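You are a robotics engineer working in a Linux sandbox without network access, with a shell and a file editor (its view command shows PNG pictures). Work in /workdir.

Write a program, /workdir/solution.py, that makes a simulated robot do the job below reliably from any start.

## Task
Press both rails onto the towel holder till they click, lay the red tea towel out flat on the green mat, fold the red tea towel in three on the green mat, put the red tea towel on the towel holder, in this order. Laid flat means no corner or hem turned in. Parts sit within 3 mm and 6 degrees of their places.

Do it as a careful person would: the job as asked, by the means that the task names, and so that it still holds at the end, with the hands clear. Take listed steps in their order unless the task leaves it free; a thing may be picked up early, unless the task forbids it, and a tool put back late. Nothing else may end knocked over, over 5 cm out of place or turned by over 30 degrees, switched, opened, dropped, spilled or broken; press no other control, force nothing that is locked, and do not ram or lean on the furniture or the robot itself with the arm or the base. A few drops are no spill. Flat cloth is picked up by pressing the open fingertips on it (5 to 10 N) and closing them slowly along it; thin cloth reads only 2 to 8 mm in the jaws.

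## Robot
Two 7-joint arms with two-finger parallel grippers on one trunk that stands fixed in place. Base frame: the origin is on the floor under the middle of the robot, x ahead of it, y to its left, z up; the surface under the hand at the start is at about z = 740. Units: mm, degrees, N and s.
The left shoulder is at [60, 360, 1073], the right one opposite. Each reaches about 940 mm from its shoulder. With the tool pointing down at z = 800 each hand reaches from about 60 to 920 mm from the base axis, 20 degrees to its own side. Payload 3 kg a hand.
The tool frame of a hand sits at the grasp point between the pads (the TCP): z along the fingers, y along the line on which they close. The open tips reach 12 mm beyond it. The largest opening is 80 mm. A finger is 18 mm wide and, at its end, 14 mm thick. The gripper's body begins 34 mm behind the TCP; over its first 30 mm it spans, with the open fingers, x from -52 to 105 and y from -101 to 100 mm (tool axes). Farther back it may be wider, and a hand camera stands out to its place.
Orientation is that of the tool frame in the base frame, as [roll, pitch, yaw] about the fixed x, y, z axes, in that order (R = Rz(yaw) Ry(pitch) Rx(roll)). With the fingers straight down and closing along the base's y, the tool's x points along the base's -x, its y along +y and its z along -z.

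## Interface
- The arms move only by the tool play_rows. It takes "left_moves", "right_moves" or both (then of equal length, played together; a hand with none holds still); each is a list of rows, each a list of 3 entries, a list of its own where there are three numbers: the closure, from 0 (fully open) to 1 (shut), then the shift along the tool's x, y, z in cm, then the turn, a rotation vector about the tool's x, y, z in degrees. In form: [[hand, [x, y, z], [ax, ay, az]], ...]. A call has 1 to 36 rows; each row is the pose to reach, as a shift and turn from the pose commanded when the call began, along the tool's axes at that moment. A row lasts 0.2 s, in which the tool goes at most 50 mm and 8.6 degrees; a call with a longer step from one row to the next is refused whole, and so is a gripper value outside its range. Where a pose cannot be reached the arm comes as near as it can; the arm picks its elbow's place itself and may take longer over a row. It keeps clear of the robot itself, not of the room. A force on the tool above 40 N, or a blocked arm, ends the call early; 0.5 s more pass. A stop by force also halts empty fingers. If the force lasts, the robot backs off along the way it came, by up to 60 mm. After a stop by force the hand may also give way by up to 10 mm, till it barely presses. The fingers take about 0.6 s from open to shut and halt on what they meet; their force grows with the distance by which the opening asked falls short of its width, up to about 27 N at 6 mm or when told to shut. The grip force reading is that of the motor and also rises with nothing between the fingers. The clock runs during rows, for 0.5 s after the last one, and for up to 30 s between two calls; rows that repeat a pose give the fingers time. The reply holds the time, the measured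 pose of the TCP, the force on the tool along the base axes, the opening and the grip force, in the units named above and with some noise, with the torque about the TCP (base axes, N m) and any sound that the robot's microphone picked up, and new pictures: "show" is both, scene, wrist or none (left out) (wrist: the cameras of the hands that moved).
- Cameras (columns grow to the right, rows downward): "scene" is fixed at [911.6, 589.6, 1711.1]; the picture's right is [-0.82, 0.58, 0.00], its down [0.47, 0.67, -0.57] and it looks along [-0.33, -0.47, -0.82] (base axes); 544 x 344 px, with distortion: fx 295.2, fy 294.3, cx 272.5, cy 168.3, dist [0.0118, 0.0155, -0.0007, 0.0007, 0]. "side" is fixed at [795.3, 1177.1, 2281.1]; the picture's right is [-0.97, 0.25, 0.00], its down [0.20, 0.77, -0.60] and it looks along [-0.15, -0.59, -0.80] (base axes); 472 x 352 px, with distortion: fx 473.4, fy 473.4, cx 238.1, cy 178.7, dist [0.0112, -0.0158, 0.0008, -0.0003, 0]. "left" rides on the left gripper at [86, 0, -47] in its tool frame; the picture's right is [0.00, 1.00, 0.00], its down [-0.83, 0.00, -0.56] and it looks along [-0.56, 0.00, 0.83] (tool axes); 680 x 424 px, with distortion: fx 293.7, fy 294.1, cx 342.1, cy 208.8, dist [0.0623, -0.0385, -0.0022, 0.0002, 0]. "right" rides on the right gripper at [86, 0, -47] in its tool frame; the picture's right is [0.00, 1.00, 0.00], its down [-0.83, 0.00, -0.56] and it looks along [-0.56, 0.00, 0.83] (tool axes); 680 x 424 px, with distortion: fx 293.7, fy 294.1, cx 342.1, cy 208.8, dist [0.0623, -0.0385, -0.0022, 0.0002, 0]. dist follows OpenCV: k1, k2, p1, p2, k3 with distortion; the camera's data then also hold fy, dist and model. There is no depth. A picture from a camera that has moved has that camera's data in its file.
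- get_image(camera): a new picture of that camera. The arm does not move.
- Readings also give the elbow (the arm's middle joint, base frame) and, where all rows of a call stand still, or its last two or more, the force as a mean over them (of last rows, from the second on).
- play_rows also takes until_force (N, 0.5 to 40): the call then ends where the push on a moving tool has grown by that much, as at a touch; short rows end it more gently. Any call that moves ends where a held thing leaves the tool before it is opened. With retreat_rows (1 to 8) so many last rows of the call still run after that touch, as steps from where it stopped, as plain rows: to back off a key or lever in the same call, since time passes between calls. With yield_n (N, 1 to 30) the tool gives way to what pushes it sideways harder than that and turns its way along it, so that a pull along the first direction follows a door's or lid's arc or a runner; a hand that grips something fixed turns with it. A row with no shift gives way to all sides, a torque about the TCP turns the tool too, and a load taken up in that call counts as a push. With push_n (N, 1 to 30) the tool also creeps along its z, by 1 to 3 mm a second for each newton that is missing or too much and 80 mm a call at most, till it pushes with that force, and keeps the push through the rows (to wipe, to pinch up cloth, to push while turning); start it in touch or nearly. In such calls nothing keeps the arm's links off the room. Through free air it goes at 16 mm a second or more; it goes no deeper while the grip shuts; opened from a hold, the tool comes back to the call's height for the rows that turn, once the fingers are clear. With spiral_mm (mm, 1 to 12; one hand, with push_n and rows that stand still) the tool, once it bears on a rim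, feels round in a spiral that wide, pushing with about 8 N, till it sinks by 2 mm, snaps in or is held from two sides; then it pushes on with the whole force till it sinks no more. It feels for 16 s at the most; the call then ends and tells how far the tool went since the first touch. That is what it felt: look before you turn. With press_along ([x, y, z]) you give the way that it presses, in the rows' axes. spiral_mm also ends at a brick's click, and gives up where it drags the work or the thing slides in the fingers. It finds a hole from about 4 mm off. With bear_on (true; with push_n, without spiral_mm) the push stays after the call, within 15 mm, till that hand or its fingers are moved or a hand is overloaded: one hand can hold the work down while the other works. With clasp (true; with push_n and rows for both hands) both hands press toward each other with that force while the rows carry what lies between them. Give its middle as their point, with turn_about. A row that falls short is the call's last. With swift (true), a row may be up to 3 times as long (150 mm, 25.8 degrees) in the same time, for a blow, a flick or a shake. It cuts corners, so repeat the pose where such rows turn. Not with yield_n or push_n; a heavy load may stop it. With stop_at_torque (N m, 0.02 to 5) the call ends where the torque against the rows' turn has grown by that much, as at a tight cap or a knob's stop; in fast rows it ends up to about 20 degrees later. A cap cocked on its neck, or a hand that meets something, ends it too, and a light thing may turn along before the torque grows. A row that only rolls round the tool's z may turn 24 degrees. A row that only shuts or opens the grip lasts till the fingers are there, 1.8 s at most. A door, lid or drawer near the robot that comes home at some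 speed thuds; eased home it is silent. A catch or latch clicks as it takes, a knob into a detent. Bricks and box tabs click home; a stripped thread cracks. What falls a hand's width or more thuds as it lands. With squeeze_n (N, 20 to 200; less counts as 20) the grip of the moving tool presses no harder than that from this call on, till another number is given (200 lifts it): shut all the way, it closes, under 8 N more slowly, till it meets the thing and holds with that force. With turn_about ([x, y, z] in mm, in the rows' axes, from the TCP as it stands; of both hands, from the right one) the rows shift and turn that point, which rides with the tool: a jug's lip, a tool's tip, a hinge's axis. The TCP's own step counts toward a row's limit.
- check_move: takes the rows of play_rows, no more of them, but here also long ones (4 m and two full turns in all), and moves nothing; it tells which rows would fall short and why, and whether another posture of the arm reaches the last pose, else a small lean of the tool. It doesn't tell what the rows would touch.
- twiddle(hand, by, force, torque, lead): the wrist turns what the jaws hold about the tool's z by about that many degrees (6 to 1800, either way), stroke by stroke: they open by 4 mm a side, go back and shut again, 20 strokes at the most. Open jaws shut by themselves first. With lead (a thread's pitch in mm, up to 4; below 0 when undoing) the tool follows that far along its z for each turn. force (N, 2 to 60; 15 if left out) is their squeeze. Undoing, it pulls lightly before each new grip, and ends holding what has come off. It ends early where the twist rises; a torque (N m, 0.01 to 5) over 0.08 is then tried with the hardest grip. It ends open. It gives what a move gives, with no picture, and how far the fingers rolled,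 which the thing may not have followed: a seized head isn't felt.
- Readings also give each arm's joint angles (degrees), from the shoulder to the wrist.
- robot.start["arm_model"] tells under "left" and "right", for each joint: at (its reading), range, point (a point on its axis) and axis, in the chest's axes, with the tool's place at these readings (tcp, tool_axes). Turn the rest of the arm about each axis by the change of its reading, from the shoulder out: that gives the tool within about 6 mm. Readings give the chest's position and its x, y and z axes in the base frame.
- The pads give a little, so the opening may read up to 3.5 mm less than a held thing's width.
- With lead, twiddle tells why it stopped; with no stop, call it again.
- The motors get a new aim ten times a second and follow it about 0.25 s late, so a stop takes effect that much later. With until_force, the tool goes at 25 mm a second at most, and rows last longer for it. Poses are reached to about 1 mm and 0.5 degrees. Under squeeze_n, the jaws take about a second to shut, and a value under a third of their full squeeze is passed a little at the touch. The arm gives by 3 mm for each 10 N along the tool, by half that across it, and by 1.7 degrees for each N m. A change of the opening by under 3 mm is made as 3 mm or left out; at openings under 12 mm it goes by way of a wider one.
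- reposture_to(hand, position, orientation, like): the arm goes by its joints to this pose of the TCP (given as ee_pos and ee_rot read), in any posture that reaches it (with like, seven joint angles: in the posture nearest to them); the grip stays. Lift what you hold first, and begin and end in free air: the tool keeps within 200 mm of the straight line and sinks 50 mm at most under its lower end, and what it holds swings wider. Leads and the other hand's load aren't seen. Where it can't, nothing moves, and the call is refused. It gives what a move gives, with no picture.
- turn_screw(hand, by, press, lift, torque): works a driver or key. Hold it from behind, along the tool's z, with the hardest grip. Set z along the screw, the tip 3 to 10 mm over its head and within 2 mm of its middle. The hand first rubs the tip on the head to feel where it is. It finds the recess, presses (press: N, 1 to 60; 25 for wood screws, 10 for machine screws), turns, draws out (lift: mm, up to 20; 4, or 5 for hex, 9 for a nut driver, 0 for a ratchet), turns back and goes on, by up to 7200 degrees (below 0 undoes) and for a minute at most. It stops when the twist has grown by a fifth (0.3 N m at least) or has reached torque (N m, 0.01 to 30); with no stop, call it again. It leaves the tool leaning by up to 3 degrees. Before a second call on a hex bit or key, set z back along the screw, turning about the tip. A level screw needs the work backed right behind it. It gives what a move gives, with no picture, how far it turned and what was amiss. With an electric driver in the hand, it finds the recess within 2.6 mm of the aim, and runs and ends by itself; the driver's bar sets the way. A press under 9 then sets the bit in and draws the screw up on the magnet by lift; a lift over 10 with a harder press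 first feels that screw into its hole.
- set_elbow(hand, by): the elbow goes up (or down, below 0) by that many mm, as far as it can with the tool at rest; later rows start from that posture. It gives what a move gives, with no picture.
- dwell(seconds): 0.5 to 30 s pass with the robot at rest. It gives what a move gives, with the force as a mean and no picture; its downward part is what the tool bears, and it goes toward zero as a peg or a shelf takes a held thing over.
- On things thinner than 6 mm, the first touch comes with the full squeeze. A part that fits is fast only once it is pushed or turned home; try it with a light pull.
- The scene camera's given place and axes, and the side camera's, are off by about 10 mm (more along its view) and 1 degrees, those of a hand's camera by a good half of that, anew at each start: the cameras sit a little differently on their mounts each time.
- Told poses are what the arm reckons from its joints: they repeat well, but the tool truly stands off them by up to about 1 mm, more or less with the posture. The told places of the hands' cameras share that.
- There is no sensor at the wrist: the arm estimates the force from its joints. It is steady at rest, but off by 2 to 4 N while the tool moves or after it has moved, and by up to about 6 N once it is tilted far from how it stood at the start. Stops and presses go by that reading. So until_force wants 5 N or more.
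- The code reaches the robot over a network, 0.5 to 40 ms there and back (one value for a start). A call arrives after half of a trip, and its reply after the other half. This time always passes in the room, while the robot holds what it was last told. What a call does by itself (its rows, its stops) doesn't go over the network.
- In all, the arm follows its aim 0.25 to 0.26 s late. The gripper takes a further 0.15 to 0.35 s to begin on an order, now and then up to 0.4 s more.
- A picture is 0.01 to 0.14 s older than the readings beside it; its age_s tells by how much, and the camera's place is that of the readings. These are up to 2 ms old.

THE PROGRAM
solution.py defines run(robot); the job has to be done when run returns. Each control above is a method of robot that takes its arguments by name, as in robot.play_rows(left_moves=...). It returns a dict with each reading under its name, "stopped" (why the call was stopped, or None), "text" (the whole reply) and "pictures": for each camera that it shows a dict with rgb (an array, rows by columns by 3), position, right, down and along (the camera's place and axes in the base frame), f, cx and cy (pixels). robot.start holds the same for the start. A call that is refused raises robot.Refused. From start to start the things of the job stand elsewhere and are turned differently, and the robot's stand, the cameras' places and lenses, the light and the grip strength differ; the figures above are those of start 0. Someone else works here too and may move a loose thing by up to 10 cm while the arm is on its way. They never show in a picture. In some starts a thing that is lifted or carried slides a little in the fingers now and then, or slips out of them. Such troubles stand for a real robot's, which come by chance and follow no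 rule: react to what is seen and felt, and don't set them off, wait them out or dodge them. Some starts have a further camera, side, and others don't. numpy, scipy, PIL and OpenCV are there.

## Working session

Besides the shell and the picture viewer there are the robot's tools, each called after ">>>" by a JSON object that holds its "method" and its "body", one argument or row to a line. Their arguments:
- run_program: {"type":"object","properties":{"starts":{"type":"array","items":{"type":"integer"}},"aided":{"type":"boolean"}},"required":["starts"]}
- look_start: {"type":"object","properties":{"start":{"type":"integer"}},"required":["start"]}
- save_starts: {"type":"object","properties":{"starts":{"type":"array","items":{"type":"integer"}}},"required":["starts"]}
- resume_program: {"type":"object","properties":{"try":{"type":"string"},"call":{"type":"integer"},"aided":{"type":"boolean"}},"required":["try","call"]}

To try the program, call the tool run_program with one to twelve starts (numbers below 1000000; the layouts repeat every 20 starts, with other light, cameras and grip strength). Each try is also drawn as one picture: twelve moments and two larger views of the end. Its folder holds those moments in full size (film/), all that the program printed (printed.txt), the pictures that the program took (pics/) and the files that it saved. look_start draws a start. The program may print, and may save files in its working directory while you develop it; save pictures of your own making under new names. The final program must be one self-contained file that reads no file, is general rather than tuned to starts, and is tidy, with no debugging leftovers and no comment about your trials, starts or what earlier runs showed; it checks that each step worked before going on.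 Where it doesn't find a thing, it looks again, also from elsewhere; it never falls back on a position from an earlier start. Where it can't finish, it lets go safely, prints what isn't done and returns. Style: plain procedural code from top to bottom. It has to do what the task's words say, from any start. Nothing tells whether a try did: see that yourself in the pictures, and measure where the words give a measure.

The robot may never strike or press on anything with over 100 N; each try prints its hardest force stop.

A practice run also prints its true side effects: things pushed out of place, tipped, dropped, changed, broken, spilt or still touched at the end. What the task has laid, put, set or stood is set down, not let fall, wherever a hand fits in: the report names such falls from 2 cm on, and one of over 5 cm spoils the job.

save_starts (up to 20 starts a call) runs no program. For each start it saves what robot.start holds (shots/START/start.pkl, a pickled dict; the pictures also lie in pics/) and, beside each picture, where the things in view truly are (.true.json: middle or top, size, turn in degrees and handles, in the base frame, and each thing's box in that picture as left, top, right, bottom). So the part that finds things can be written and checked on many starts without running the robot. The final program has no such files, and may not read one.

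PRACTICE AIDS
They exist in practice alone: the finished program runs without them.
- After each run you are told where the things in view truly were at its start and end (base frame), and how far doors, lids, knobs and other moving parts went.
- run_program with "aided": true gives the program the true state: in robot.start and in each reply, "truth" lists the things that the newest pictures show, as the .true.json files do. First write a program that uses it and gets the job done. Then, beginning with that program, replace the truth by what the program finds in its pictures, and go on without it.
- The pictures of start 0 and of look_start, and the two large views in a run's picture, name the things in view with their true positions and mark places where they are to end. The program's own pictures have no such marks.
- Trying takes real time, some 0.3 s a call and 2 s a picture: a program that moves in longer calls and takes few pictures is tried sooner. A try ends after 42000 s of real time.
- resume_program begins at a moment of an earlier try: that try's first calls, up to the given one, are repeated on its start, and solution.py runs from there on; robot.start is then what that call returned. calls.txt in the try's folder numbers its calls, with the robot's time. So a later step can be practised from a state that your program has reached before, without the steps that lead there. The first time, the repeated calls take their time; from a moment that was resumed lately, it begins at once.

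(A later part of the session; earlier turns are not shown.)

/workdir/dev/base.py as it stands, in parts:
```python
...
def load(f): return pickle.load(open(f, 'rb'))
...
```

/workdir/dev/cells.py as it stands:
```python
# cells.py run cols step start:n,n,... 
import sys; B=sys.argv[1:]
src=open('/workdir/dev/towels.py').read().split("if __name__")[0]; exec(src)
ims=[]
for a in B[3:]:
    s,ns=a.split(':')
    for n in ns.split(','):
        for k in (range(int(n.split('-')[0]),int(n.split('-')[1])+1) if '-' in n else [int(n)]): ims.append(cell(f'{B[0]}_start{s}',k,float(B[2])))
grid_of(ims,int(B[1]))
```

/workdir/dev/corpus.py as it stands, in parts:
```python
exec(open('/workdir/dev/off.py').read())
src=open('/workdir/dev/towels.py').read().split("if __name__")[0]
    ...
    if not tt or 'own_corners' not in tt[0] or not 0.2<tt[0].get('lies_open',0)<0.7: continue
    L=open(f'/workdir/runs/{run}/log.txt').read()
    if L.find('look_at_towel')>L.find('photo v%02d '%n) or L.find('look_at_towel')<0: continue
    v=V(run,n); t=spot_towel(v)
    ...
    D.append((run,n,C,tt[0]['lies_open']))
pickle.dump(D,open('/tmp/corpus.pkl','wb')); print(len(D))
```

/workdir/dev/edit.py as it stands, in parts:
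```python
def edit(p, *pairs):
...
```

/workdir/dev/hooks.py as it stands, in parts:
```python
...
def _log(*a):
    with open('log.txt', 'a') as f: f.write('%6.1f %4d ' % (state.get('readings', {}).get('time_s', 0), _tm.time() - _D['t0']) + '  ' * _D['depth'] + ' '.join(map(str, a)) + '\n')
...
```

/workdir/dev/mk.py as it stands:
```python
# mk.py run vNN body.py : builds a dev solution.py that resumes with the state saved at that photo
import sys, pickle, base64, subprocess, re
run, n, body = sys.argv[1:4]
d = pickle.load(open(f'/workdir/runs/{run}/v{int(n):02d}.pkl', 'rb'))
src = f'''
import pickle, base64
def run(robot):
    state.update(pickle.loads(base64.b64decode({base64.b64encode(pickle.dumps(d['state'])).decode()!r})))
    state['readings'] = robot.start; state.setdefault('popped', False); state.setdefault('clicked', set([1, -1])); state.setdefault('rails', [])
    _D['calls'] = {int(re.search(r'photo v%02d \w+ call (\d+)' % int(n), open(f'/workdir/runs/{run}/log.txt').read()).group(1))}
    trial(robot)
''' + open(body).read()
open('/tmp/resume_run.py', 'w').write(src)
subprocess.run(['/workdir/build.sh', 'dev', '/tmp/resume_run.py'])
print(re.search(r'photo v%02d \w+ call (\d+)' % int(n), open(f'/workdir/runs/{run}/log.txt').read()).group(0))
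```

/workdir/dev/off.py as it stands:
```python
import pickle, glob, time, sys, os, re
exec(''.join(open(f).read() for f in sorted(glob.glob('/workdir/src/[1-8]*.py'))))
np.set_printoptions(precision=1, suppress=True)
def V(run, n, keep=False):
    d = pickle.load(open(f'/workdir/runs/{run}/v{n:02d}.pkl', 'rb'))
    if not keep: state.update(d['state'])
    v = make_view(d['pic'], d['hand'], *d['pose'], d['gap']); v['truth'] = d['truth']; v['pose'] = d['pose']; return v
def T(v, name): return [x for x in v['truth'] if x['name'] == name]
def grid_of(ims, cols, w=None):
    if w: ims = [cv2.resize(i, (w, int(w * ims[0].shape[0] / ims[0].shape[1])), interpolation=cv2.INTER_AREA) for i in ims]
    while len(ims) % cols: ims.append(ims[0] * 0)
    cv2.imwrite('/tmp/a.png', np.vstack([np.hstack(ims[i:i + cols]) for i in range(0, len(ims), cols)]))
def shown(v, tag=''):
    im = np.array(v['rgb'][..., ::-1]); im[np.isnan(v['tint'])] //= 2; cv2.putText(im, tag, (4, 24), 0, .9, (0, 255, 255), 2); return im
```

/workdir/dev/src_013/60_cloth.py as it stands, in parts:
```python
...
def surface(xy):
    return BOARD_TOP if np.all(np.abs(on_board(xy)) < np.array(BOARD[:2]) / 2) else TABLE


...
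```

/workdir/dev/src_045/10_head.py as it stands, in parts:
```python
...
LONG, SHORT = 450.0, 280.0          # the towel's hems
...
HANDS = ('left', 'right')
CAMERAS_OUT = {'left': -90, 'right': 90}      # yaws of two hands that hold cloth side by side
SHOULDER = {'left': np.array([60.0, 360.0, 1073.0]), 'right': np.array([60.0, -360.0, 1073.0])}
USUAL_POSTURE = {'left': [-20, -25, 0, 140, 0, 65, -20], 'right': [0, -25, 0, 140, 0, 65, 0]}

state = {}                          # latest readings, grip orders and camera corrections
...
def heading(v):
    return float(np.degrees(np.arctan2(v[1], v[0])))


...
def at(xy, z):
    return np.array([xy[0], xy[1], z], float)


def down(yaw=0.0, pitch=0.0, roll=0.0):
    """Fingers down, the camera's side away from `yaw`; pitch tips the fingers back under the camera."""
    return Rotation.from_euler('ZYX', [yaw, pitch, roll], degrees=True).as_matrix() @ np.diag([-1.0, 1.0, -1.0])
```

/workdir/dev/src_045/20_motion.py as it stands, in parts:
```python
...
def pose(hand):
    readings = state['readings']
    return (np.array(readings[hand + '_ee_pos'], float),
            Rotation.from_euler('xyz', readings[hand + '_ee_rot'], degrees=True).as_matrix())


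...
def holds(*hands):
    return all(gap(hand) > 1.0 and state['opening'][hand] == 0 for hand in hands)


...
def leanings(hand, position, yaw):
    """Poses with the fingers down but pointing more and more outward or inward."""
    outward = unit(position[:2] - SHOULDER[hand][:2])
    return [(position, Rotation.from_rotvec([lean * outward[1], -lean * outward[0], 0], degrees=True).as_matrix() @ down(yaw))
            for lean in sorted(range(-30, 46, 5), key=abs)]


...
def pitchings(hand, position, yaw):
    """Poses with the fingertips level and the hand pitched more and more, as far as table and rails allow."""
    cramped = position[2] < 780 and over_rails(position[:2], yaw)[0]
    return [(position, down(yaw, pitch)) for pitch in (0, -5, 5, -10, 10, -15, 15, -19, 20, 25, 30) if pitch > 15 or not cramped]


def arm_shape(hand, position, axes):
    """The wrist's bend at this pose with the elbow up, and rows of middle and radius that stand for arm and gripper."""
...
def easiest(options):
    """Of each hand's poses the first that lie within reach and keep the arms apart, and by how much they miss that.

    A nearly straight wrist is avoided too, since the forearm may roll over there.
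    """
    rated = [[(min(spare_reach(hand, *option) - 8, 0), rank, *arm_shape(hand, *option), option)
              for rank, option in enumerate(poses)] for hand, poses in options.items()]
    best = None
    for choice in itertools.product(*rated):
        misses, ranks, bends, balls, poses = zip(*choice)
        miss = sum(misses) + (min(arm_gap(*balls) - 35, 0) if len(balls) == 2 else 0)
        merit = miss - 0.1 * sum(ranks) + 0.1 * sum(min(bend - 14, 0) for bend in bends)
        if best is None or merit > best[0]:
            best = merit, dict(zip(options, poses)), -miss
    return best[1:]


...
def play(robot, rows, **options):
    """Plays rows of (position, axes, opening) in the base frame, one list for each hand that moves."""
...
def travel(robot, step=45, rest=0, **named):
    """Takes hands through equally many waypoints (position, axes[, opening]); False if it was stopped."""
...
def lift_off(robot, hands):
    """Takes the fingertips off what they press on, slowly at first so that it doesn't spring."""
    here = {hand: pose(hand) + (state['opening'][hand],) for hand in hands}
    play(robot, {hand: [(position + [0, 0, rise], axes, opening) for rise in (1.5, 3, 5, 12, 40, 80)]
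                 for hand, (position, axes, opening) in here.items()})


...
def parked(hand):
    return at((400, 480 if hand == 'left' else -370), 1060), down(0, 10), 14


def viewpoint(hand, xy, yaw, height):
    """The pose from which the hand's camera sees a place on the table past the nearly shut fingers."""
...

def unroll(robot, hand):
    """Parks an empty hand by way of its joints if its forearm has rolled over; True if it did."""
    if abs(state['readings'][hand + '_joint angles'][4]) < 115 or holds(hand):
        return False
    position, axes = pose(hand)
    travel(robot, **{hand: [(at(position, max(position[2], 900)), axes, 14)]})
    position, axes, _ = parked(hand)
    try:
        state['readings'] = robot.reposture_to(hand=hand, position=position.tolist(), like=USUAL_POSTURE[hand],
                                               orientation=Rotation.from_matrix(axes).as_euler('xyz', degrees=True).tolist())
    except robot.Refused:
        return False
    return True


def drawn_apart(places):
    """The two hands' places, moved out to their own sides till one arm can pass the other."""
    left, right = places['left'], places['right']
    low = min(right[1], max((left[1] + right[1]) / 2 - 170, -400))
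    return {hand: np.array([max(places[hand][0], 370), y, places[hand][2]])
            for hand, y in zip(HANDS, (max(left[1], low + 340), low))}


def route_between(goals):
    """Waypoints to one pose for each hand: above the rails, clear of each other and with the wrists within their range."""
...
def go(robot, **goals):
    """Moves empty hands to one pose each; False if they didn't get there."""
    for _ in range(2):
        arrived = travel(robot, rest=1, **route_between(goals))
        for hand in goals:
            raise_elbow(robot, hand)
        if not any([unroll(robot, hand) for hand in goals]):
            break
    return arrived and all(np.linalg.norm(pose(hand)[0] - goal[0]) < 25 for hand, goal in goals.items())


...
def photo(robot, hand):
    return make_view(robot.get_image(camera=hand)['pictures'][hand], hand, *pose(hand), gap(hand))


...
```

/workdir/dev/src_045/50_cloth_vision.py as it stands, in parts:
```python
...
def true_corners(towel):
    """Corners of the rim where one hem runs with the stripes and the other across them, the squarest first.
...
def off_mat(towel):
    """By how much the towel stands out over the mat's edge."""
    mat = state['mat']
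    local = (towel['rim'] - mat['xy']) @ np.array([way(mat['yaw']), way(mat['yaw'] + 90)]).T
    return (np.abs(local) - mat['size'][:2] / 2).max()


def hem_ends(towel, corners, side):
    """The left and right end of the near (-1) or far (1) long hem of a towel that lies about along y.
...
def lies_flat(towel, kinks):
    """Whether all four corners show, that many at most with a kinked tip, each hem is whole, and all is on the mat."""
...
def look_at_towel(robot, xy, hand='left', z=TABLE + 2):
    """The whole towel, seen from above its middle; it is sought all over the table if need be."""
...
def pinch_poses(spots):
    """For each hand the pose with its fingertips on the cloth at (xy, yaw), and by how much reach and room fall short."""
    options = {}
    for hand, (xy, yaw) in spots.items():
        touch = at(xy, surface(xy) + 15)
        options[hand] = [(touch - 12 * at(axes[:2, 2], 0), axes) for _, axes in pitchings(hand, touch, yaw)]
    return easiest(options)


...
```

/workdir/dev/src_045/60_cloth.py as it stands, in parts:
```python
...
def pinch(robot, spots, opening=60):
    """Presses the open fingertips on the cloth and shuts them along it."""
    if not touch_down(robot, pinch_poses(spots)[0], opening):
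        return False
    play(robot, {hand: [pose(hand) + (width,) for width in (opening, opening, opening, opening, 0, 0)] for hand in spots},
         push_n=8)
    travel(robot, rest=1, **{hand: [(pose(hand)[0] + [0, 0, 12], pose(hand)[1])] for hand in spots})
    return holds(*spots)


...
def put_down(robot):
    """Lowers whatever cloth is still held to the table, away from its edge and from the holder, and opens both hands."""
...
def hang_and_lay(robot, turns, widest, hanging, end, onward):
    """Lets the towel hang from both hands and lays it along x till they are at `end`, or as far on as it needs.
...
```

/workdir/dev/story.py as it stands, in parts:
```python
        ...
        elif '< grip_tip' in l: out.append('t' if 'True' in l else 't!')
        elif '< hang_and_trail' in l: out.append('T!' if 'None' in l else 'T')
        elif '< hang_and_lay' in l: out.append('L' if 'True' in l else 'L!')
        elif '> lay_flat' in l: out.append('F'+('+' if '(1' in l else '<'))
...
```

```bash
cd /workdir; grep -H "limit at" runs/0*/log.txt | grep -v "limit at 4[0-4] N" | sed -E 's/runs\/([0-9]+_start[0-9]+)\/log.txt: *[0-9.]+ +[0-9]+ +! /\1 /; s/stopped in row ([0-9]+) \((l|r)[a-z]+ hand\): the force on the tool passed its limit at/row\1 \2/; s/\(the read.*//' | cut -c1-210; grep -c "push_n': 8" runs/045*/log.txt | tr '\n' ' '
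```

```text
012_start1 call 24 {} r [809.4, -491.7, 1088.8] F[0.3, 0.3, -0.5] w14.4 miss 316 row9 r 64 N 
012_start1 call 28 {} r [744.4, -496.5, 1195.1] F[-0.6, 3.8, 2.7] w14.4 miss 442 row4 r 104 N 
012_start1 call 40 {} r [822.5, -492.0, 1089.1] F[-1.6, 3.4, 0.5] w14.4 miss 316 row9 r 78 N 
012_start1 call 44 {} r [742.6, -497.0, 1192.9] F[0.0, 0.3, 0.7] w14.4 miss 441 row4 r 98 N 
012_start1 call 54 {} r [788.6, -497.1, 1066.0] F[1.3, 1.3, 0.5] w14.4 miss 260 row4 r 60 N 
012_start1 call 66 {} r [815.5, -491.6, 1090.3] F[0.5, 0.0, -0.1] w14.4 miss 316 row9 r 70 N 
012_start1 call 70 {} r [744.9, -497.1, 1192.2] F[-1.2, 3.7, 2.4] w14.4 miss 442 row4 r 163 N 
012_start1 call 80 {} r [797.7, -497.0, 1067.3] F[-1.6, 3.0, 0.6] w14.4 miss 260 row5 r 50 N 
012_start1 call 92 {} r [810.0, -491.2, 1089.3] F[2.0, 2.0, 0.6] w14.4 miss 317 row9 r 74 N 
012_start1 call 104 {} r [784.3, -484.5, 1005.2] F[-0.6, 4.4, 3.3] w14.4 miss 289 row12 r 156 N 
012_start1 call 118 {} r [812.4, -491.8, 1088.4] F[1.8, 1.7, 0.0] w14.4 miss 316 row9 r 64 N 
012_start1 call 122 {} r [745.4, -497.1, 1194.7] F[0.9, 3.3, 1.3] w14.4 miss 440 row4 r 90 N 
012_start1 call 134 {} r [818.4, -491.6, 1088.5] F[0.5, 1.1, -0.2] w14.4 miss 317 row9 r 63 N 
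012_start1 call 138 {} r [716.7, -496.9, 1199.8] F[0.8, 0.8, 1.6] w14.4 miss 446 row4 r 102 N 
012_start19 call 115 {} r [770.1, -597.6, 1076.0] F[0.2, 0.7, 1.4] w14.1 miss 338 row4 r 81 N 
012_start2 call 76 {'push_n': 30} r [734.9, -362.4, 767.1] F[0.3, -1.3, 1.5] w0.0 miss 7 row5 r 52 N 
013_start0 call 264 {'push_n': 8} l [469.5, 135.0, 754.8] F[1.0, -0.1, 2.2] w50.2 r [337.1, -86.5, 754.2] F[-1.5, 0.5, 0.1] w49.8 miss 12 row5 r 58 N 
013_start19 call 194 {'push_n': 8} l [391.9, 162.5, 755.2] F[-2.3, -0.6, 3.0] w2.9 r [436.6, -121.2, 757.5] F[0.2, 0.5, 8.6] w7.0 miss 3 row5 l 55 N 
013_start5 call 52 {'push_n': 30} r [427.5, -379.2, 780.9] F[0.8, 0.7, 0.0] w17.6 miss 5 row5 r 60 N 
013_start7 call 257 {'push_n': 8} l [437.0, 168.3, 754.1] F[0.9, -0.3, 3.4] w60.5 miss 1 row4 l 57 N 
017_start14 call 117 {} l [575.6, -103.2, 1019.1] F[2.3, 4.3, -2.5] w59.8 r [557.2, -293.2, 958.5] F[0.9, -0.2, 0.8] w60.0 miss 250 row8 l 54 N 
017_start14 call 118 {} l [592.1, -92.0, 990.2] F[6.5, 7.0, -4.0] w59.8 r [583.5, -283.9, 929.9] F[0.8, 2.8, 0.3] w60.0 miss 270 row3 l 49 N 
020_start22 call 39 {} r [470.1, -459.6, 766.3] F[-0.1, 2.8, 2.4] w17.9 miss 2 row1 r 52 N 
020_start24 call 100 {} l [432.0, 364.2, 754.5] F[-2.2, 0.9, 7.6] w2.9 miss 12 row1 l 50 N 
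020_start24 call 277 {'push_n': 8} l [345.7, 70.7, 754.0] F[-0.1, 0.3, 0.2] w10.4 r [349.8, -229.1, 755.1] F[-1.2, -1.0, 2.4] w6.6 miss 2 row5 l 54 N 
020_start24 call 288 {'push_n': 8} l [354.9, 63.2, 753.9] F[0.0, 0.7, 0.8] w50.0 r [357.5, -271.1, 755.2] F[1.0, -3.0, 3.4] w49.3 miss 14 row5 r 54 N 
020_start35 call 41 {} r [347.6, -550.8, 894.8] F[0.5, 4.2, 1.3] w44.0 miss 18 row13 r 71 N 
020_start35 call 51 {} r [347.5, -551.6, 892.8] F[1.6, 4.0, 1.2] w44.0 miss 16 row13 r 82 N 
020_start35 call 61 {} r [346.1, -549.0, 894.6] F[-0.5, 0.9, 0.0] w44.0 miss 19 row13 r 73 N 
020_start35 call 71 {} r [345.1, -549.4, 896.7] F[0.0, 1.0, 0.0] w44.0 miss 19 row13 r 52 N 
020_start35 call 81 {} r [347.2, -549.5, 895.3] F[-0.7, 2.4, 0.0] w44.0 miss 19 row13 r 59 N 
020_start35 call 91 {} r [347.7, -550.1, 894.5] F[0.1, 4.3, 1.0] w44.0 miss 18 row13 r 82 N 
020_start35 call 101 {} r [346.7, -549.5, 897.0] F[0.1, 1.6, -1.1] w44.0 miss 20 row13 r 75 N 
020_start35 call 111 {} r [348.2, -550.2, 895.1] F[-0.3, 2.3, 0.4] w44.0 miss 17 row13 r 81 N 
020_start38 call 271 {} l [308.5, 136.8, 755.5] F[0.2, -0.1, 0.3] w61.9 r [309.0, -234.0, 755.1] F[0.2, 0.7, 5.3] w61.6 miss 80 row1 r 54 N 
027_start14 call 224 {'push_n': 28} r [666.0, -470.1, 768.1] F[1.4, -0.5, 4.0] w70.2 miss 78 row8 r 49 N 
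042_start14 call 124 {} l [565.5, 99.0, 757.0] F[1.2, -2.0, -1.0] w2.5 r [569.1, -295.5, 757.8] F[0.3, 2.3, 2.0] w2.5 miss 4 row17 r 46 N 
045_start40 call 219 {} l [360.6, 387.7, 756.7] F[0.7, 0.9, 1.7] w60.2 miss 2 row5 l 59 N 
045_start44 call 49 {'push_n': 8} l [346.6, 313.4, 756.9] F[-0.7, 0.0, 0.6] w60.1 miss 0 row3 l 65 N 
045_start44 call 53 {'push_n': 8} l [433.9, 366.3, 755.9] F[-2.5, -0.3, 5.0] w4.4 miss 1 row6 l 46 N 
045_start44 call 176 {} l [466.3, 389.7, 755.6] F[0.5, 1.5, 0.6] w4.7 miss 12 row1 l 58 N 
045_start44 call 201 {'push_n': 8} l [436.2, 413.7, 755.3] F[-2.5, -1.1, 2.9] w40.6 miss 2 row5 l 56 N 
045_start49 call 215 {'push_n': 8} l [362.5, 98.5, 755.4] F[-2.3, 1.3, 0.6] w2.6 r [369.8, -311.8, 756.7] F[-0.4, 0.9, -0.3] w2.2 miss 1 row5 r 55 N 
045_start49 call 234 {'push_n': 7} l [428.5, 64.9, 756.4] F[-0.2, -0.3, 1.2] w60.3 r [379.4, -248.0, 755.5] F[-2.2, 0.5, 1.7] w60.3 miss 93 row5 r 58 N 
045_start50 call 110 {'push_n': 8} l [454.4, 448.1, 754.4] F[-0.3, 0.2, 1.8] w16.8 miss 1 row5 l 90 N 
045_start52 call 48 {'push_n': 8} l [398.0, 480.9, 756.1] F[-0.1, -1.0, 3.9] w34.6 miss 0 row5 l 50 N 
045_start52 call 141 {'push_n': 8} l [503.3, 209.8, 754.4] F[-1.7, 0.5, 3.0] w16.6 r [385.8, -186.0, 755.6] F[-0.6, -0.2, 5.6] w16.6 miss 1 row5 r 49 N 
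045_start53 call 172 {'push_n': 8} l [419.3, 200.9, 756.1] F[1.4, 2.4, 1.5] w35.9 r [408.9, -208.7, 755.6] F[0.4, -0.3, 1.8] w36.8 miss 1 row5 r 58 N 
045_start58 call 59 {'push_n': 8} l [371.2, 244.6, 755.5] F[0.5, 1.2, 1.4] w50.3 miss 0 row5 l 49 N 
045_start58 call 156 {} l [328.3, 96.2, 756.6] F[1.5, -0.2, 0.5] w60.2 r [355.1, -220.1, 756.4] F[1.5, -0.5, 1.8] w59.5 miss 2 row5 l 52 N 
045_start58 call 161 {} l [353.2, 144.9, 756.2] F[0.1, 0.2, 2.4] w55.8 r [386.7, -264.1, 756.7] F[-0.4, 0.2, 1.1] w56.1 miss 2 row5 r 49 N 
045_start58 call 165 {} l [326.9, 93.8, 756.7] F[1.5, -0.1, 0.5] w59.8 r [353.5, -220.3, 756.4] F[-0.3, 0.6, 1.4] w59.5 miss 2 row5 r 54 N 
runs/045_start40/log.txt:25 runs/045_start41/log.txt:25 runs/045_start42/log.txt:11 runs/045_start44/log.txt:27 runs/045_start46/log.txt:28 runs/045_start47/log.txt:26 runs/045_start49/log.txt:20 runs/045_start50/log.txt:29 runs/045_start52/log.txt:30 runs/045_start53/log.txt:28 runs/045_start58/log.txt:9 runs/045_start59/log.txt:28 
```

```bash
cd /workdir; cat > /tmp/elb.py <<'E'
import glob,re,ast,pickle,numpy as np
for d in sorted(glob.glob('/workdir/runs/045_*')):
    st=pickle.load(open(d+'/v12.pkl','rb'))['state']; wall=st['mat']['xy'][1]-646
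    R=[]
    for l in open(d+'/joints.txt'):
        m=re.match(r'(\d+) r (\[.*?\]) yaw (\S+) tilt (\S+) q (\[.*?\]) elbow (\[.*?\])',l)
        if m: R.append([int(m.group(1))]+ast.literal_eval(m.group(2))+ast.literal_eval(m.group(5))+ast.literal_eval(m.group(6)))
    R=np.array(R); k=R[:,12].argmin()
    print(d[-7:],'wall %.0f'%wall,'mat x %.0f'%st['mat']['xy'][0],'n',len(R),'min elbow y',R[k,12],'gap %.0f'%(R[k,12]-wall),R[k,:7].tolist(),'|q3|>30: %.2f'%(np.abs(R[:,6])>30).mean(),'q3 range',R[:,6].min(),R[:,6].max(), 'q1 range',R[:,4].min(),R[:,4].max())
E
python3 /tmp/elb.py; grep -l "blocked" runs/0*/log.txt | tr '\n' ' '
```

```text
start40 wall -650 mat x 465 n 150 min elbow y -448 gap 202 [289, 400, -371, 1060, 28, -34, -27] |q3|>30: 0.12 q3 range -48 40 q1 range -18 49
start41 wall -601 mat x 620 n 151 min elbow y -429 gap 172 [71, 722, -366, 772, -20, 44, 19] |q3|>30: 0.19 q3 range -9 56 q1 range -45 33
start42 wall -700 mat x 570 n 162 min elbow y -477 gap 223 [221, 540, -268, 774, 139, -41, -133] |q3|>30: 0.09 q3 range -133 27 q1 range -16 139
start44 wall -751 mat x 469 n 93 min elbow y -428 gap 323 [4, 444, -417, 1063, 14, -42, -23] |q3|>30: 0.04 q3 range -32 32 q1 range -15 36
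start46 wall -750 mat x 621 n 224 min elbow y -465 gap 285 [262, 721, -316, 826, -33, 49, 42] |q3|>30: 0.17 q3 range -13 61 q1 range -49 20
start47 wall -600 mat x 560 n 235 min elbow y -450 gap 150 [331, 400, -370, 1060, 29, -34, -28] |q3|>30: 0.01 q3 range -28 39 q1 range -10 53
start49 wall -751 mat x 469 n 195 min elbow y -605 gap 146 [171, 351, -252, 1040, -111, 59, 135] |q3|>30: 0.15 q3 range -44 136 q1 range -111 28
start50 wall -700 mat x 521 n 118 min elbow y -431 gap 269 [42, 484, -586, 772, -16, 28, -9] |q3|>30: 0.01 q3 range -11 32 q1 range -16 31
start52 wall -600 mat x 464 n 107 min elbow y -494 gap 106 [134, 384, -245, 930, 81, -30, -61] |q3|>30: 0.40 q3 range -62 53 q1 range -28 100
start53 wall -650 mat x 519 n 192 min elbow y -542 gap 108 [118, 458, -291, 1000, 80, -39, -66] |q3|>30: 0.14 q3 range -133 56 q1 range -44 164
start58 wall -700 mat x 420 n 123 min elbow y -589 gap 111 [86, 351, -247, 1019, -113, 55, 135] |q3|>30: 0.17 q3 range -45 146 q1 range -139 51
start59 wall -700 mat x 570 n 114 min elbow y -438 gap 262 [18, 734, -552, 788, -15, 48, 0] |q3|>30: 0.23 q3 range -27 47 q1 range -25 29
runs/013_start0/log.txt runs/013_start1/log.txt runs/013_start6/log.txt runs/013_start7/log.txt runs/013_start8/log.txt runs/020_start22/log.txt runs/020_start23/log.txt runs/020_start27/log.txt runs/020_start33/log.txt runs/020_start38/log.txt runs/045_start52/log.txt runs/045_start53/log.txt 
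```

```bash
cd /workdir; ls -la /tmp/corpus.pkl; cat > /tmp/c1.py <<'E'
exec(open('/workdir/dev/off.py').read())
D=pickle.load(open('/tmp/corpus.pkl','rb'))
import collections
S=collections.defaultdict(list)
for run,n,C,op in D:
    L=open(f'/workdir/runs/{run}/log.txt').read()
    i=L.find('photo v%02d '%n); pre=L[:i]
    a,b,c=pre.rfind('< hang_and_trail'),pre.rfind('< hang_and_lay'),pre.rfind('< lay_flat')
    kind='T' if a>max(b,c) else 'F' if c>max(a,b) else 'L' if b>0 else '0'
    d=lambda i,j:np.linalg.norm((C[i]-C[j])[:2])
    S[kind].append((max(d(0,3),d(1,2)),max(d(0,1),d(2,3)),max(d(0,2),d(1,3)),run,n))
for k,v in S.items():
    A=np.array([x[:3] for x in v]); print(k,len(v),'long>400 %.2f'%(A[:,0]>400).mean(),'long>360 %.2f'%(A[:,0]>360).mean(),'short>250 %.2f'%(A[:,1]>250).mean(),'short only %.2f'%((A[:,1]>250)&(A[:,0]<380)).mean(),'diag>450 %.2f'%(A[:,2]>450).mean())
print([ (x[3][-2:],x[4],int(x[0])) for x in S['L'] if x[3][:3]=='045'])
E
python3 /tmp/c1.py
```

```text
-rw-r--r-- 1 agent agent 60182 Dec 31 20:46 /tmp/corpus.pkl
0 19 long>400 0.00 long>360 0.00 short>250 0.00 short only 0.00 diag>450 0.00
T 223 long>400 0.04 long>360 0.22 short>250 0.00 short only 0.00 diag>450 0.10
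L 107 long>400 0.36 long>360 0.63 short>250 0.07 short only 0.06 diag>450 0.25
F 36 long>400 0.53 long>360 0.64 short>250 0.31 short only 0.31 diag>450 0.28
[('40', 24, 370), ('40', 25, 368), ('40', 29, 436), ('40', 30, 423), ('40', 37, 295), ('40', 38, 292), ('40', 55, 406), ('41', 54, 223), ('41', 56, 232), ('41', 70, 432), ('42', 37, 398), ('44', 34, 315), ('44', 52, 363), ('44', 53, 358), ('44', 55, 363), ('44', 63, 387), ('44', 64, 402), ('46', 26, 424), ('46', 47, 416), ('46', 77, 399), ('46', 79, 400), ('47', 27, 365), ('49', 37, 416), ('49', 53, 431), ('49', 54, 429), ('50', 35, 405), ('50', 36, 417), ('50', 46, 408), ('50', 63, 415), ('50', 64, 418), ('52', 19, 395), ('52', 21, 394), ('52', 27, 420), ('52', 29, 422), ('52', 45, 212), ('53', 18, 430), ('53', 20, 430), ('53', 33, 406), ('53', 45, 369), ('53', 46, 369), ('53', 50, 407), ('53', 51, 408), ('53', 69, 340), ('58', 29, 441), ('58', 30, 437), ('59', 24, 400), ('59', 34, 283), ('59', 36, 280), ('59', 44, 318), ('59', 46, 317), ('59', 66, 387), ('59', 67, 397), ('59', 71, 328), ('59', 73, 323)]
```

```bash
cd /workdir; python3 dev/cells.py 045 5 2.2 40:25,30,38 41:56 44:34,53,64 46:79 49:54 50:36,64 52:21,29 53:20,46,51 58:30 59:36,46,67
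```

```text
(no output)
```

View /tmp/a.png

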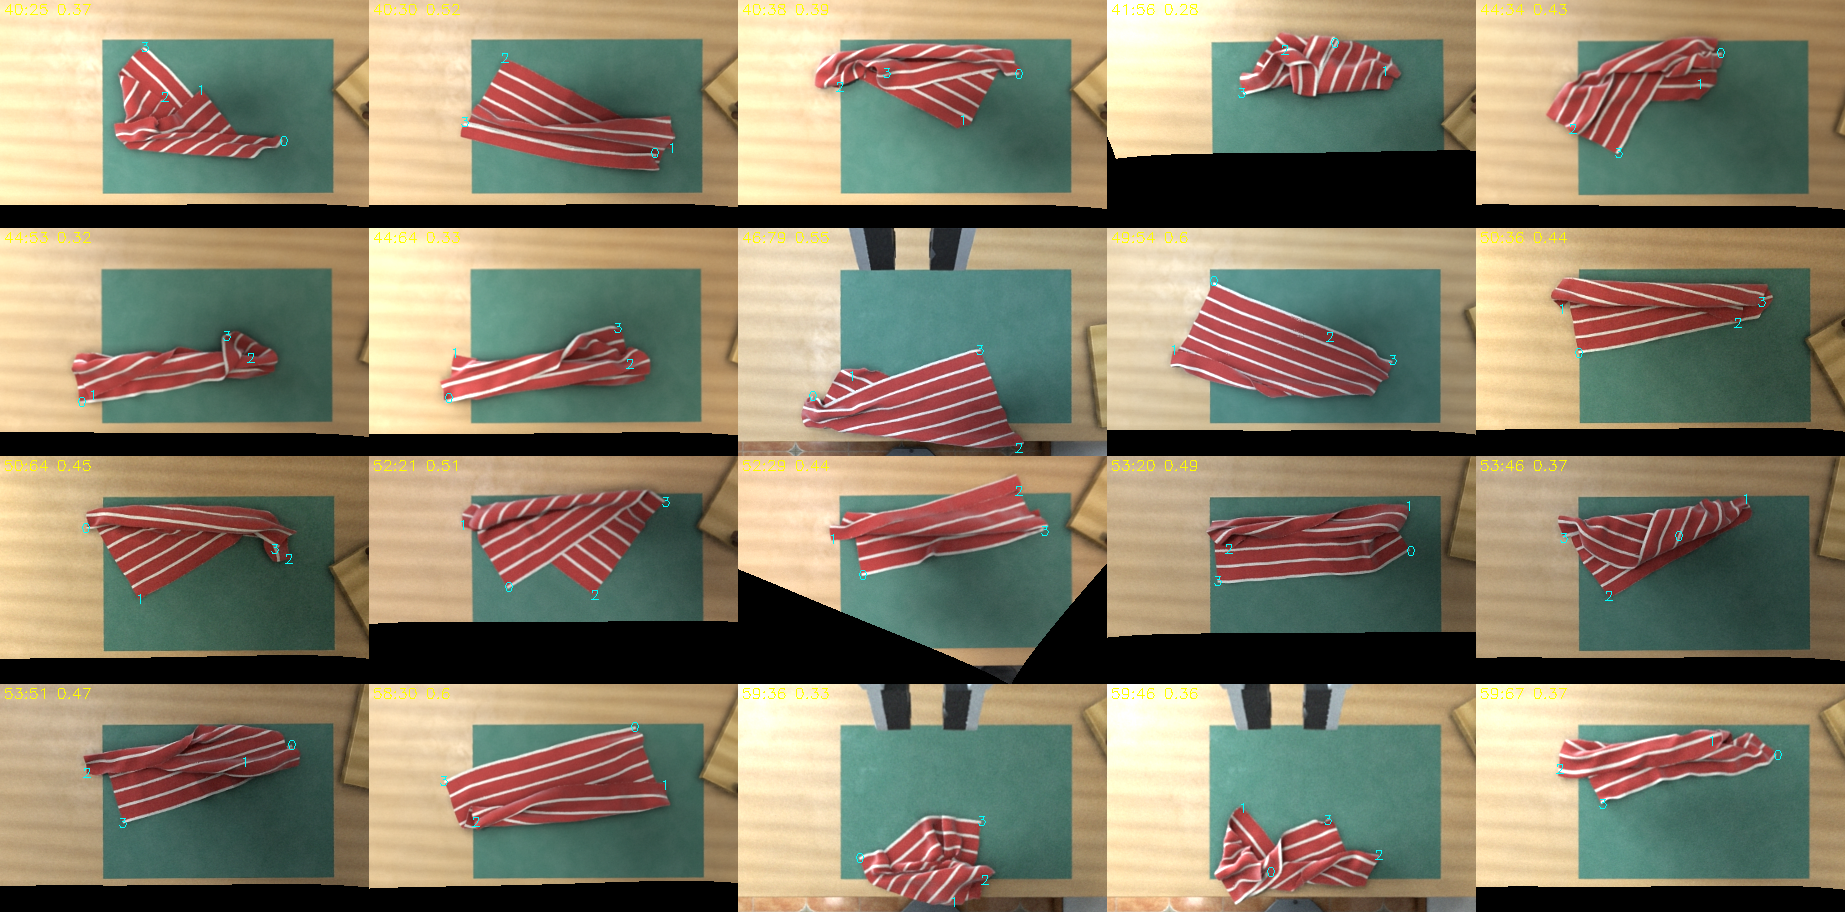

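```bash
cd /workdir; for r in 029 030 031 032 033 034 035 036 037 038 039 040 041 042 043 044 046 047; do f=runs/${r}_start14/solution.py; echo "=== $r: $(grep -o '< look_at_towel {[^}]*opened:[0-9.]*' runs/${r}_start14/log.txt | grep -o 'opened:[0-9.]*' | cut -d: -f2 | tr '\n' ' ')"; awk '/trial\(robot\)$/{p=1} /development hooks/{p=0} p' $f | grep -E "^def |push_n|VARIANTS|for .* in (\(|\[|enumerate)" | cut -c1-200 | head -9; done
```

```text
=== 029: 0.32 0.31 
def trial(robot):
    play(robot, {'right': [(low, axes, width) for width in (0, 20, 50, 80)]})
=== 030: 0.32 0.41 
def trial(robot):
    play(robot, {'right': [(low - at(s * 36 * onward, 0), axes, 78 * w) for s, w in ((0, 0), (0, 0.25), (0.25, 0.5), (0.5, 0.75), (0.75, 1), (1, 1), (1, 1))]})
=== 031: 
def one(robot, grip, yaw, back, opening):
    travel(robot, right=[(at(grip, TABLE + z), axes) for z in (45, 33, 24, 17)])
        play(robot, {'right': [(p, axes, w) for w in widths]}, push_n=FORCE)
    play(robot, {'right': [(at(grip, TABLE + 12.5), axes, w) for w in (0, 40, 80)]})
def trial(robot):
=== 032: 
def one(robot, grip, yaw, back, opening):
    travel(robot, right=[(at(grip, TABLE + z), axes) for z in (45, 33, 24, 17)])
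        play(robot, {'right': [(p, axes, w) for w in widths]}, push_n=FORCE)
    play(robot, {'right': [(at(grip, TABLE + 12.5), axes, w) for w in (0, 40, 80)]})
def trial(robot):
=== 033: 0.32 0.31 
def one(robot, edge, back):
    travel(robot, right=[(at(grip, TABLE + z), axes) for z in (45, 33, 24, 17)])
    play(robot, {'right': [(p + at(back * FOLLOW * (opening - w) / 2, 0), axes, w) for w in widths]}, push_n=FORCE)
    play(robot, {'right': [(at(grip + s * 36 * back, TABLE + 12.5), axes, 78 * w) for s, w in ((0, 0), (0, 0.25), (0.25, 0.5), (0.5, 0.75), (0.75, 1), (1, 1), (1, 1))]})
def trial(robot):
=== 034: 0.32 0.32 0.31 0.34 0.29 0.31 
def stow_towel(robot, towel, home):
def trial(robot):
=== 035: 
def where(robot):
def rub(robot, xy, course, yaw, pitch, deep, step, distance=50):
    for part in (0.5, 1):
def trial(robot):
=== 036: 
def trial(robot):
=== 037: 
def where(robot):
def trial(robot):
    for sign, width, pitch in ((1, 0, -20), (1, 8, -20), (1, 12, -20), (1, 8, -24), (-1, 0, 20), (-1, 8, 20), (-1, 12, 20), (-1, 8, 24), (-1, 34, 20)):
=== 038: 0.32 0.32 
def play(robot, rows, **o):
def lay_end(*a):
def trial(robot):
=== 039: 0.92 0.83 0.87 0.83 
def plough(robot, ends, opening, beyond, roll, force, side):
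    travel(robot, **{hand: [(touch + [0, 0, rise], axes) for rise in (30, 18, 8, 0)] for hand, (touch, axes) in poses.items()})
    play(robot, {hand: [pose(hand) + (width,) for width in widths] for hand in spots}, push_n=force)
    play(robot, {hand: [(position + [on * side, 0, rise], axes, 70) for on, rise in ((0, 0), (4, 1), (12, 2), (20, 3), (20, 3), (26, 18), (42, 28), (50, 70))] for hand, (position, axes) in here.items(
def trial(robot):
    for side, opening, beyond, roll, force in ((1, 80, 4, 1.5, 8), (-1, 50, 5, 1.5, 8), (1, 64, 16, 1.5, 8)):
=== 040: 0.93 0.87 0.75 0.80 0.68 
def drag(robot, *a):
def trial(robot):
=== 041: 0.93 0.83 
def snap(robot, tag):
def trial(robot):
    play(robot, {hand: [(position + [0, 0, z], axes, 70) for z in (20, 50)] for hand, (position, axes) in here.items()})
=== 042: 0.93 0.73 0.80 0.79 0.69 
def hang_and_lay(robot, *a):
def trial(robot):
=== 043: 0.93 0.76 0.81 0.90 0.80 
def hang_and_lay(robot, *a):
def trial(robot):
=== 044: 0.93 0.84 0.84 0.79 0.84 0.80 0.90 0.83 0.93 
def hang_and_lay(robot, *a):
def trial(robot):
    for side, BACK in ((1, 0), (-1, 0), (1, 10), (-1, 10)):
=== 046: 0.93 0.71 0.79 0.80 0.79 0.79 0.81 
def trial(robot):
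    for side, h in ((1, 62), (-1, 62), (1, 46), (-1, 46), (1, 80), (-1, 80)):
=== 047: 0.93 0.77 0.83 0.81 0.74 0.73 0.65 
def hang(robot, *a):
def trial(robot):
    for side, d, w, h in ((1, 20, 50, 26), (-1, 20, 50, 26), (1, 27, 46, 34), (-1, 27, 46, 34), (1, 33, 52, 42), (-1, 33, 52, 42)):
```

```bash
cd /workdir; cat dev/body_lay.py; cat dev/landed.py
```

```text
_hang = hang
def hang(robot, *a):
    r = _hang(robot, *a); photo(robot, 'left'); photo(robot, 'right'); return r
def trial(robot):
    global LANDING
    towel = look_at_towel(robot, np.array([632., -110]))
    for side, d, w, h in ((1, 20, 50, 26), (-1, 20, 50, 26), (1, 27, 46, 34), (-1, 27, 46, 34), (1, 33, 52, 42), (-1, 33, 52, 42)):
        LANDING = [(-30, h + 18), (-5, h + 4), (8, h), (8, h - 3), (4, (h + 12) / 2), (0, 15)]
        spots = {hand: (end['xy'] + 10 * end['long'] + d * end['inward'], heading(end['long'])) for hand, end in zip(HANDS, hem_ends(towel, true_corners(towel), side))}
        if pinch(robot, spots, w): lay_flat(robot, side)
        else: [photo(robot, 'left') for _ in range(4)]
        put_down(robot)
        towel = look_at_towel(robot, np.array([632., -110]))
        _log('FLAT', d, lies_flat(towel, 0), off_mat(towel), towel['opened'], len(true_corners(towel)))
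# landed.py run cols start:n,...   n = number of the look after the lay
exec(open('/workdir/dev/off.py').read())
ims=[]
for a in sys.argv[3:]:
    s,ns=a.split(':'); run=f'{sys.argv[1]}_start{s}'
    for n in map(int,ns.split(',')):
        l,r,c=(V(run,n-k) for k in (2,1,0)); TC=lambda v:np.array(T(v,'red tea towel')[0]['own_corners'])
        row=np.hstack([np.array(v['rgb'][...,::-1])[230:424,190:490] for v in (l,r)])
        cv2.putText(row,'%s:%d %.2f'%(s,n,T(c,'red tea towel')[0]['lies_open']),(4,20),0,.7,(0,255,255),2); ims.append(row)
        print(s,n,'hands',l['pose'][0].round(),r['pose'][0].round(),'landed x',np.sort(TC(l)[:,0]),'after',np.sort(TC(c)[:,0]),T(c,'red tea towel')[0]['lies_open'])
grid_of(ims,int(sys.argv[2]))
```

```bash
cd /workdir; ls runs | sed 's/_start.*//' | uniq | tr '\n' ' '; echo; for r in runs/0{0,1,2}*_start*; do grep -h "push_n" $r/solution.py | sed 's/^ *//' ; done | sort | uniq -c | sort -rn | cut -c1-220 | head -40
```

```text
002 003 004 005 006 007 008 009 010 011 012 013 014 015 016 017 018 019 020 021 022 023 024 025 026 027 028 029 030 031 032 033 034 035 036 037 038 039 040 041 042 043 044 045 046 047 
     55 r = play(robot, {h: [(p, R, g)] * 2 + [(p, R, g + (1 - g) * (i + 1) / n) for i in range(n)] + [(p, R, 1)] * 2}, push_n=push)
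     51 play(robot, rows, push_n=5)
     43 play(robot, rows, push_n=8)
     43 if odd or R['stopped'] or miss > 5 or 'push_n' in o:
     39 play(robot, {'right': [pose('right') + (0,)] * 7}, push_n=force)
     29 r = play(robot, {h: [(p, R, g)] * 3 + [(p, R, g + (1 - g) * (i + 1) / n) for i in range(n)]}, push_n=push)
     13 play(robot, {'right': [pose('right') + (width,) for width in (0, 0, 40, 80, 80)]}, push_n=4)
     12 r = play(robot, {'right': [(p, R, 1)] * 5}, push_n=28, spiral_mm=4); short(r)
     12 play(robot, {'right': [pose('right') + (0,)] * 8}, push_n=30)
     12 play(robot, {'right': [pose('right') + (0,)] * 6}, push_n=30)
      8 push_n=8)
      8 play(robot, {'right': [(position + s * at(shift, 0), axes, opening) for s in steps]}, push_n=force)
      8 if odd or R['stopped'] or miss > 14 or 'push_n' in o:
      4 r = play(robot, {h: way}, **({'push_n': push} if push else {})); G[h] = 1
      3 play(robot, {'right': [pose('right') + (width,) for width in (0, 0, 40, 78, 78)]}, push_n=4)
      2 play(robot, {'right': [pose('right') + (width,) for width in (0, 0, 0, 0, 20, 40, 60, 80, 80)]}, push_n=6)
      1 travel(robot, step=16, push_n=5, **{hand: [(p0, ax), (p1, ax)]})
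      1 stat(play(robot, ways, push_n=5))
      1 r = play(robot, ways, push_n=push); stat(r, 'pinch')
      1 play(robot, {other: [pose(other) + (0,)] * 4}, push_n=16, bear_on=True)
      1 play(robot, {hand: R}, push_n=push)
```

```bash
cd /workdir; cat > /tmp/e1.py <<'E'
exec(open('dev/edit.py').read())
edit('20_motion.py',
("""    A nearly straight wrist is avoided too, since the forearm may roll over there.
""","""    A nearly straight wrist and an elbow behind the shoulder are avoided too, since the arm may swing round there.
"""),
("""        merit = miss - 0.1 * sum(ranks) + 0.1 * sum(min(bend - 14, 0) for bend in bends)
""","""        merit = miss - 0.1 * sum(ranks) + 0.1 * sum(min(bend - 14, 0) for bend in bends)
        merit += 0.04 * sum(min(shape[0, 0] - 90, 0) for shape in balls)
"""),
("""    return at((400, 480 if hand == 'left' else -370), 1060), down(0, 10), 14
""","""    return at((440, 480 if hand == 'left' else -370), 1030), down(0, 25), 14
"""),
(("def unroll(","def drawn_apart"),'''def unroll(robot, hand, upper_limit=180):
    """Parks an empty hand by way of its joints if its forearm has rolled over or its upper arm past a limit; True if it did."""
    joints = state['readings'][hand + '_joint angles']
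    if abs(joints[4]) < 115 and abs(joints[2]) < upper_limit or holds(hand):
        return False
    position, axes = pose(hand)
    if position[2] < 895:
        travel(robot, **{hand: [(at(position, 900), axes)]})
    position, axes, _ = parked(hand)
    try:
        state['readings'] = robot.reposture_to(hand=hand, position=position.tolist(), like=USUAL_POSTURE[hand],
                                               orientation=Rotation.from_matrix(axes).as_euler('xyz', degrees=True).tolist())
    except robot.Refused:
        return False
    return True


'''),
("""    for _ in range(2):
        arrived = travel(robot, rest=1, **route_between(goals))
""","""    for hand in goals:
        unroll(robot, hand, UPPER_ARM_ROLL[hand])
    for _ in range(2):
        arrived = travel(robot, rest=1, **route_between(goals))
"""))
edit('10_head.py',("USUAL_POSTURE =","UPPER_ARM_ROLL = {'left': 90, 'right': 45}    # past this the elbow swings out, on the right toward the wall\nUSUAL_POSTURE ="))
edit('50_cloth_vision.py',
("""        touch = at(xy, surface(xy) + 15)
        options[hand] = [(touch - 12 * at(axes[:2, 2], 0), axes) for _, axes in pitchings(hand, touch, yaw)]
""","""        touch = at(xy, surface(xy) + 4)
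        options[hand] = [(touch - 12 * axes[:, 2] + [0, 0, 9 * abs(axes[2, 0])], axes)
                         for _, axes in pitchings(hand, touch, yaw)]
"""))
edit('60_cloth.py',
("for rise in (30, 18, 8, 0)]","for rise in (28, 14, 5, 0)]"),
("""    play(robot, {hand: [pose(hand) + (width,) for width in (opening, opening, opening, opening, 0, 0)] for hand in spots},
         push_n=8)
""","""    play(robot, {hand: [pose(hand) + (opening * share,) for share in (1, 1, 1, 1, 0.8, 0.6, 0.4, 0.2, 0, 0)] for hand in spots},
         push_n=8)
"""))
E
python3 /tmp/e1.py; cat > /tmp/t1.py <<'E'
exec(open('/workdir/dev/off.py').read())
v=V('045_start52',30)
for h,p,ax in (('right',(400,-370,1060),down(0,10)),('right',*parked('right')[:2]),('left',*parked('left')[:2]),('right',(351,-250,1040),down(90)),('right',(351,-140,1020),down(90)),('right',(375,-170,756),down(90,15)),('right',*viewpoint('right',(420,-100),0,470)[:2]),('left',*viewpoint('left',(420,-100),0,470)[:2]),('left',*viewpoint('left',(420,250),0,470)[:2])):
    b,B=arm_shape(h,np.array(p,float),ax); print(h,np.round(p),'bend',round(b),'elbow',B[0,:3])
for x in (300,350,400,450,500):
  for y in (-105,45):
    P,m=easiest({h:leanings(h,at((x,y+s*215),1020),CAMERAS_OUT[h]) for h,s in zip(HANDS,(1,-1))})
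    print(x,y,m,[(round(np.degrees(np.arccos(-P[h][1][2,2]))),arm_shape(h,*P[h])[1][0,:3].round().tolist()) for h in HANDS])
E
python3 /tmp/t1.py
```

```text
right [ 400 -370 1060] bend 72 elbow [ -28.2 -357.7 1387.9]
right [ 440. -370. 1030.] bend 81 elbow [  82.3 -360.4 1399.2]
left [ 440.  480. 1030.] bend 81 elbow [  96.2  368.5 1397.9]
right [ 351 -250 1040] bend 61 elbow [ -82.8 -414.  1362.2]
right [ 351 -140 1020] bend 54 elbow [  -4.5 -408.8 1389.8]
right [ 375 -170  756] bend 17 elbow [ 207.1 -247.9 1342.7]
right [ 481. -100. 1133.] bend 94 elbow [ 143.  -320.3 1386.8]
left [ 481. -100. 1133.] bend 98 elbow [ 214.8  226.  1328. ]
left [ 481.  250. 1133.] bend 95 elbow [ 101.   351.8 1397.3]
300 -105 0 [(30, [69.0, 350.0, 1400.0]), (30, [-34.0, -376.0, 1386.0])]
300 45 0 [(30, [-11.0, 390.0, 1391.0]), (30, [38.0, -377.0, 1399.0])]
350 -105 0 [(30, [97.0, 328.0, 1396.0]), (30, [19.0, -366.0, 1397.0])]
350 45 0 [(30, [35.0, 369.0, 1399.0]), (30, [71.0, -353.0, 1400.0])]
400 -105 0 [(20, [98.0, 332.0, 1397.0]), (30, [69.0, -359.0, 1400.0])]
400 45 0 [(30, [80.0, 354.0, 1399.0]), (25, [91.0, -343.0, 1398.0])]
450 -105 0 [(5, [91.0, 340.0, 1398.0]), (25, [98.0, -356.0, 1398.0])]
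450 45 0 [(20, [88.0, 353.0, 1399.0]), (15, [97.0, -342.0, 1397.0])]
500 -105 0 [(0, [114.0, 329.0, 1394.0]), (10, [92.0, -357.0, 1398.0])]
500 45 0 [(10, [100.0, 351.0, 1397.0]), (0, [94.0, -345.0, 1398.0])]
```

```bash
cd /workdir; sed -i 's/min(shape\[0, 0\] - 90, 0)/min(shape[0, 0] - 75, 0)/' src/20_motion.py; cat > dev/body_lay.py <<'E'
def lay_flat(robot, onward, force, extra):
    middle = state['mat']['xy']
    if hang_and_lay(robot, CAMERAS_OUT, LONG / 2 - 8, 225, np.array([max(middle[0] + onward * 80, 375), middle[1]]), onward):
        here = {hand: pose(hand) for hand in HANDS}
        steps = [(0, 0)] * 4 + [(28 * s, 56 * s) for s in (0.25, 0.5, 0.75, 1)] + [(28 + extra * s, 56) for s in (0.33, 0.67, 1, 1)]
        play(robot, {hand: [(position + [onward * shift, 0, 0], axes, width) for shift, width in steps] for hand, (position, axes) in here.items()}, push_n=force)
        photo(robot, 'left'); photo(robot, 'right')
        lift_off(robot, HANDS)
def trial(robot):
    global LANDING
    towel = look_at_towel(robot, np.array([632., -110]))
    for side, back, d, force, extra in ((1, 14, 41, 6, 12), (-1, 14, 41, 6, 12), (1, 7, 41, 6, 12), (-1, 7, 41, 6, 12), (1, 10, 47, 5, 20), (-1, 10, 47, 5, 20)):
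        LANDING = [(back, 62), (back, 57), (0.93 * back, 48), (0.64 * back, 36), (0.3 * back, 24), (0, 17)]
        spots = {hand: (end['xy'] + 10 * end['long'] + d * end['inward'], heading(end['long'])) for hand, end in zip(HANDS, hem_ends(towel, true_corners(towel), side))}
        if pinch(robot, spots, 56): lay_flat(robot, side, force, extra)
        put_down(robot)
        towel = look_at_towel(robot, np.array([632., -110]))
        _log('FLAT', d, lies_flat(towel, 0), off_mat(towel), towel['opened'], len(true_corners(towel)))
E
python3 dev/mk.py 016_start14 04 dev/body_lay.py
```

```text
1556 solution.py
photo v04 left call 115
```

>>> {"method": "resume_program", "body": {
  "try": "016_start14",
  "call": 115,
  "aided": true
}}

```text
start 14: the program ran to its end; ended at 254 s after 0 calls; force stops 0; side effects: none; picture: runs/048_start14/film.png
truly, at the start (base frame, mm): towel holder middle [693.0, -396.0, 754.0], turned -107.0 degrees; side rail middle [682.0, -431.0, 778.0], turned -107.0 degrees; side rail middle [703.0, -362.0, 778.0], turned -107.0 degrees; red tea towel middle [539.0, 270.0, 762.0], its own corners [[579.0, 259.0, 742.0], [608.0, 164.0, 769.0], [431.0, 311.0, 743.0], [599.0, 388.0, 751.0]], 24% lying open; green mat top [620.0, -105.0, 740.0], turned -90.0 degrees; towel holder top [693.0, -396.0, 754.0], turned -107.0 degrees
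truly, at the end (base frame, mm): towel holder middle [694.0, -518.0, 754.0], turned -107.0 degrees; side rail middle [665.0, -614.0, 778.0], turned -107.0 degrees; side rail middle [723.0, -422.0, 778.0], turned -107.0 degrees; red tea towel middle [635.0, -123.0, 742.0], its own corners [[763.0, 105.0, 741.0], [493.0, 92.0, 741.0], [510.0, -350.0, 741.0], [783.0, -335.0, 744.0]], 98% lying open; green mat top [620.0, -105.0, 740.0], turned -90.0 degrees; towel holder top [694.0, -518.0, 754.0], turned -107.0 degrees
 hand, viewpoint(hand, xy, yaw, height))
    ~~~~~~~~^^^^^^^^^^^^^^^^^^^^^^^^^^^^^^^^^^^^^^^^^^^^^^^
  File "solution.py", line 330, in go_alone
    return go(robot, **{hand: goal, other: parked(other)})
  File "solution.py", line 315, in go
    unroll(robot, hand, UPPER_ARM_ROLL[hand])
    ~~~~~~^^^^^^^^^^^^^^^^^^^^^^^^^^^^^^^^^^^
TypeError: unroll() takes 2 positional arguments but 3 were given
```

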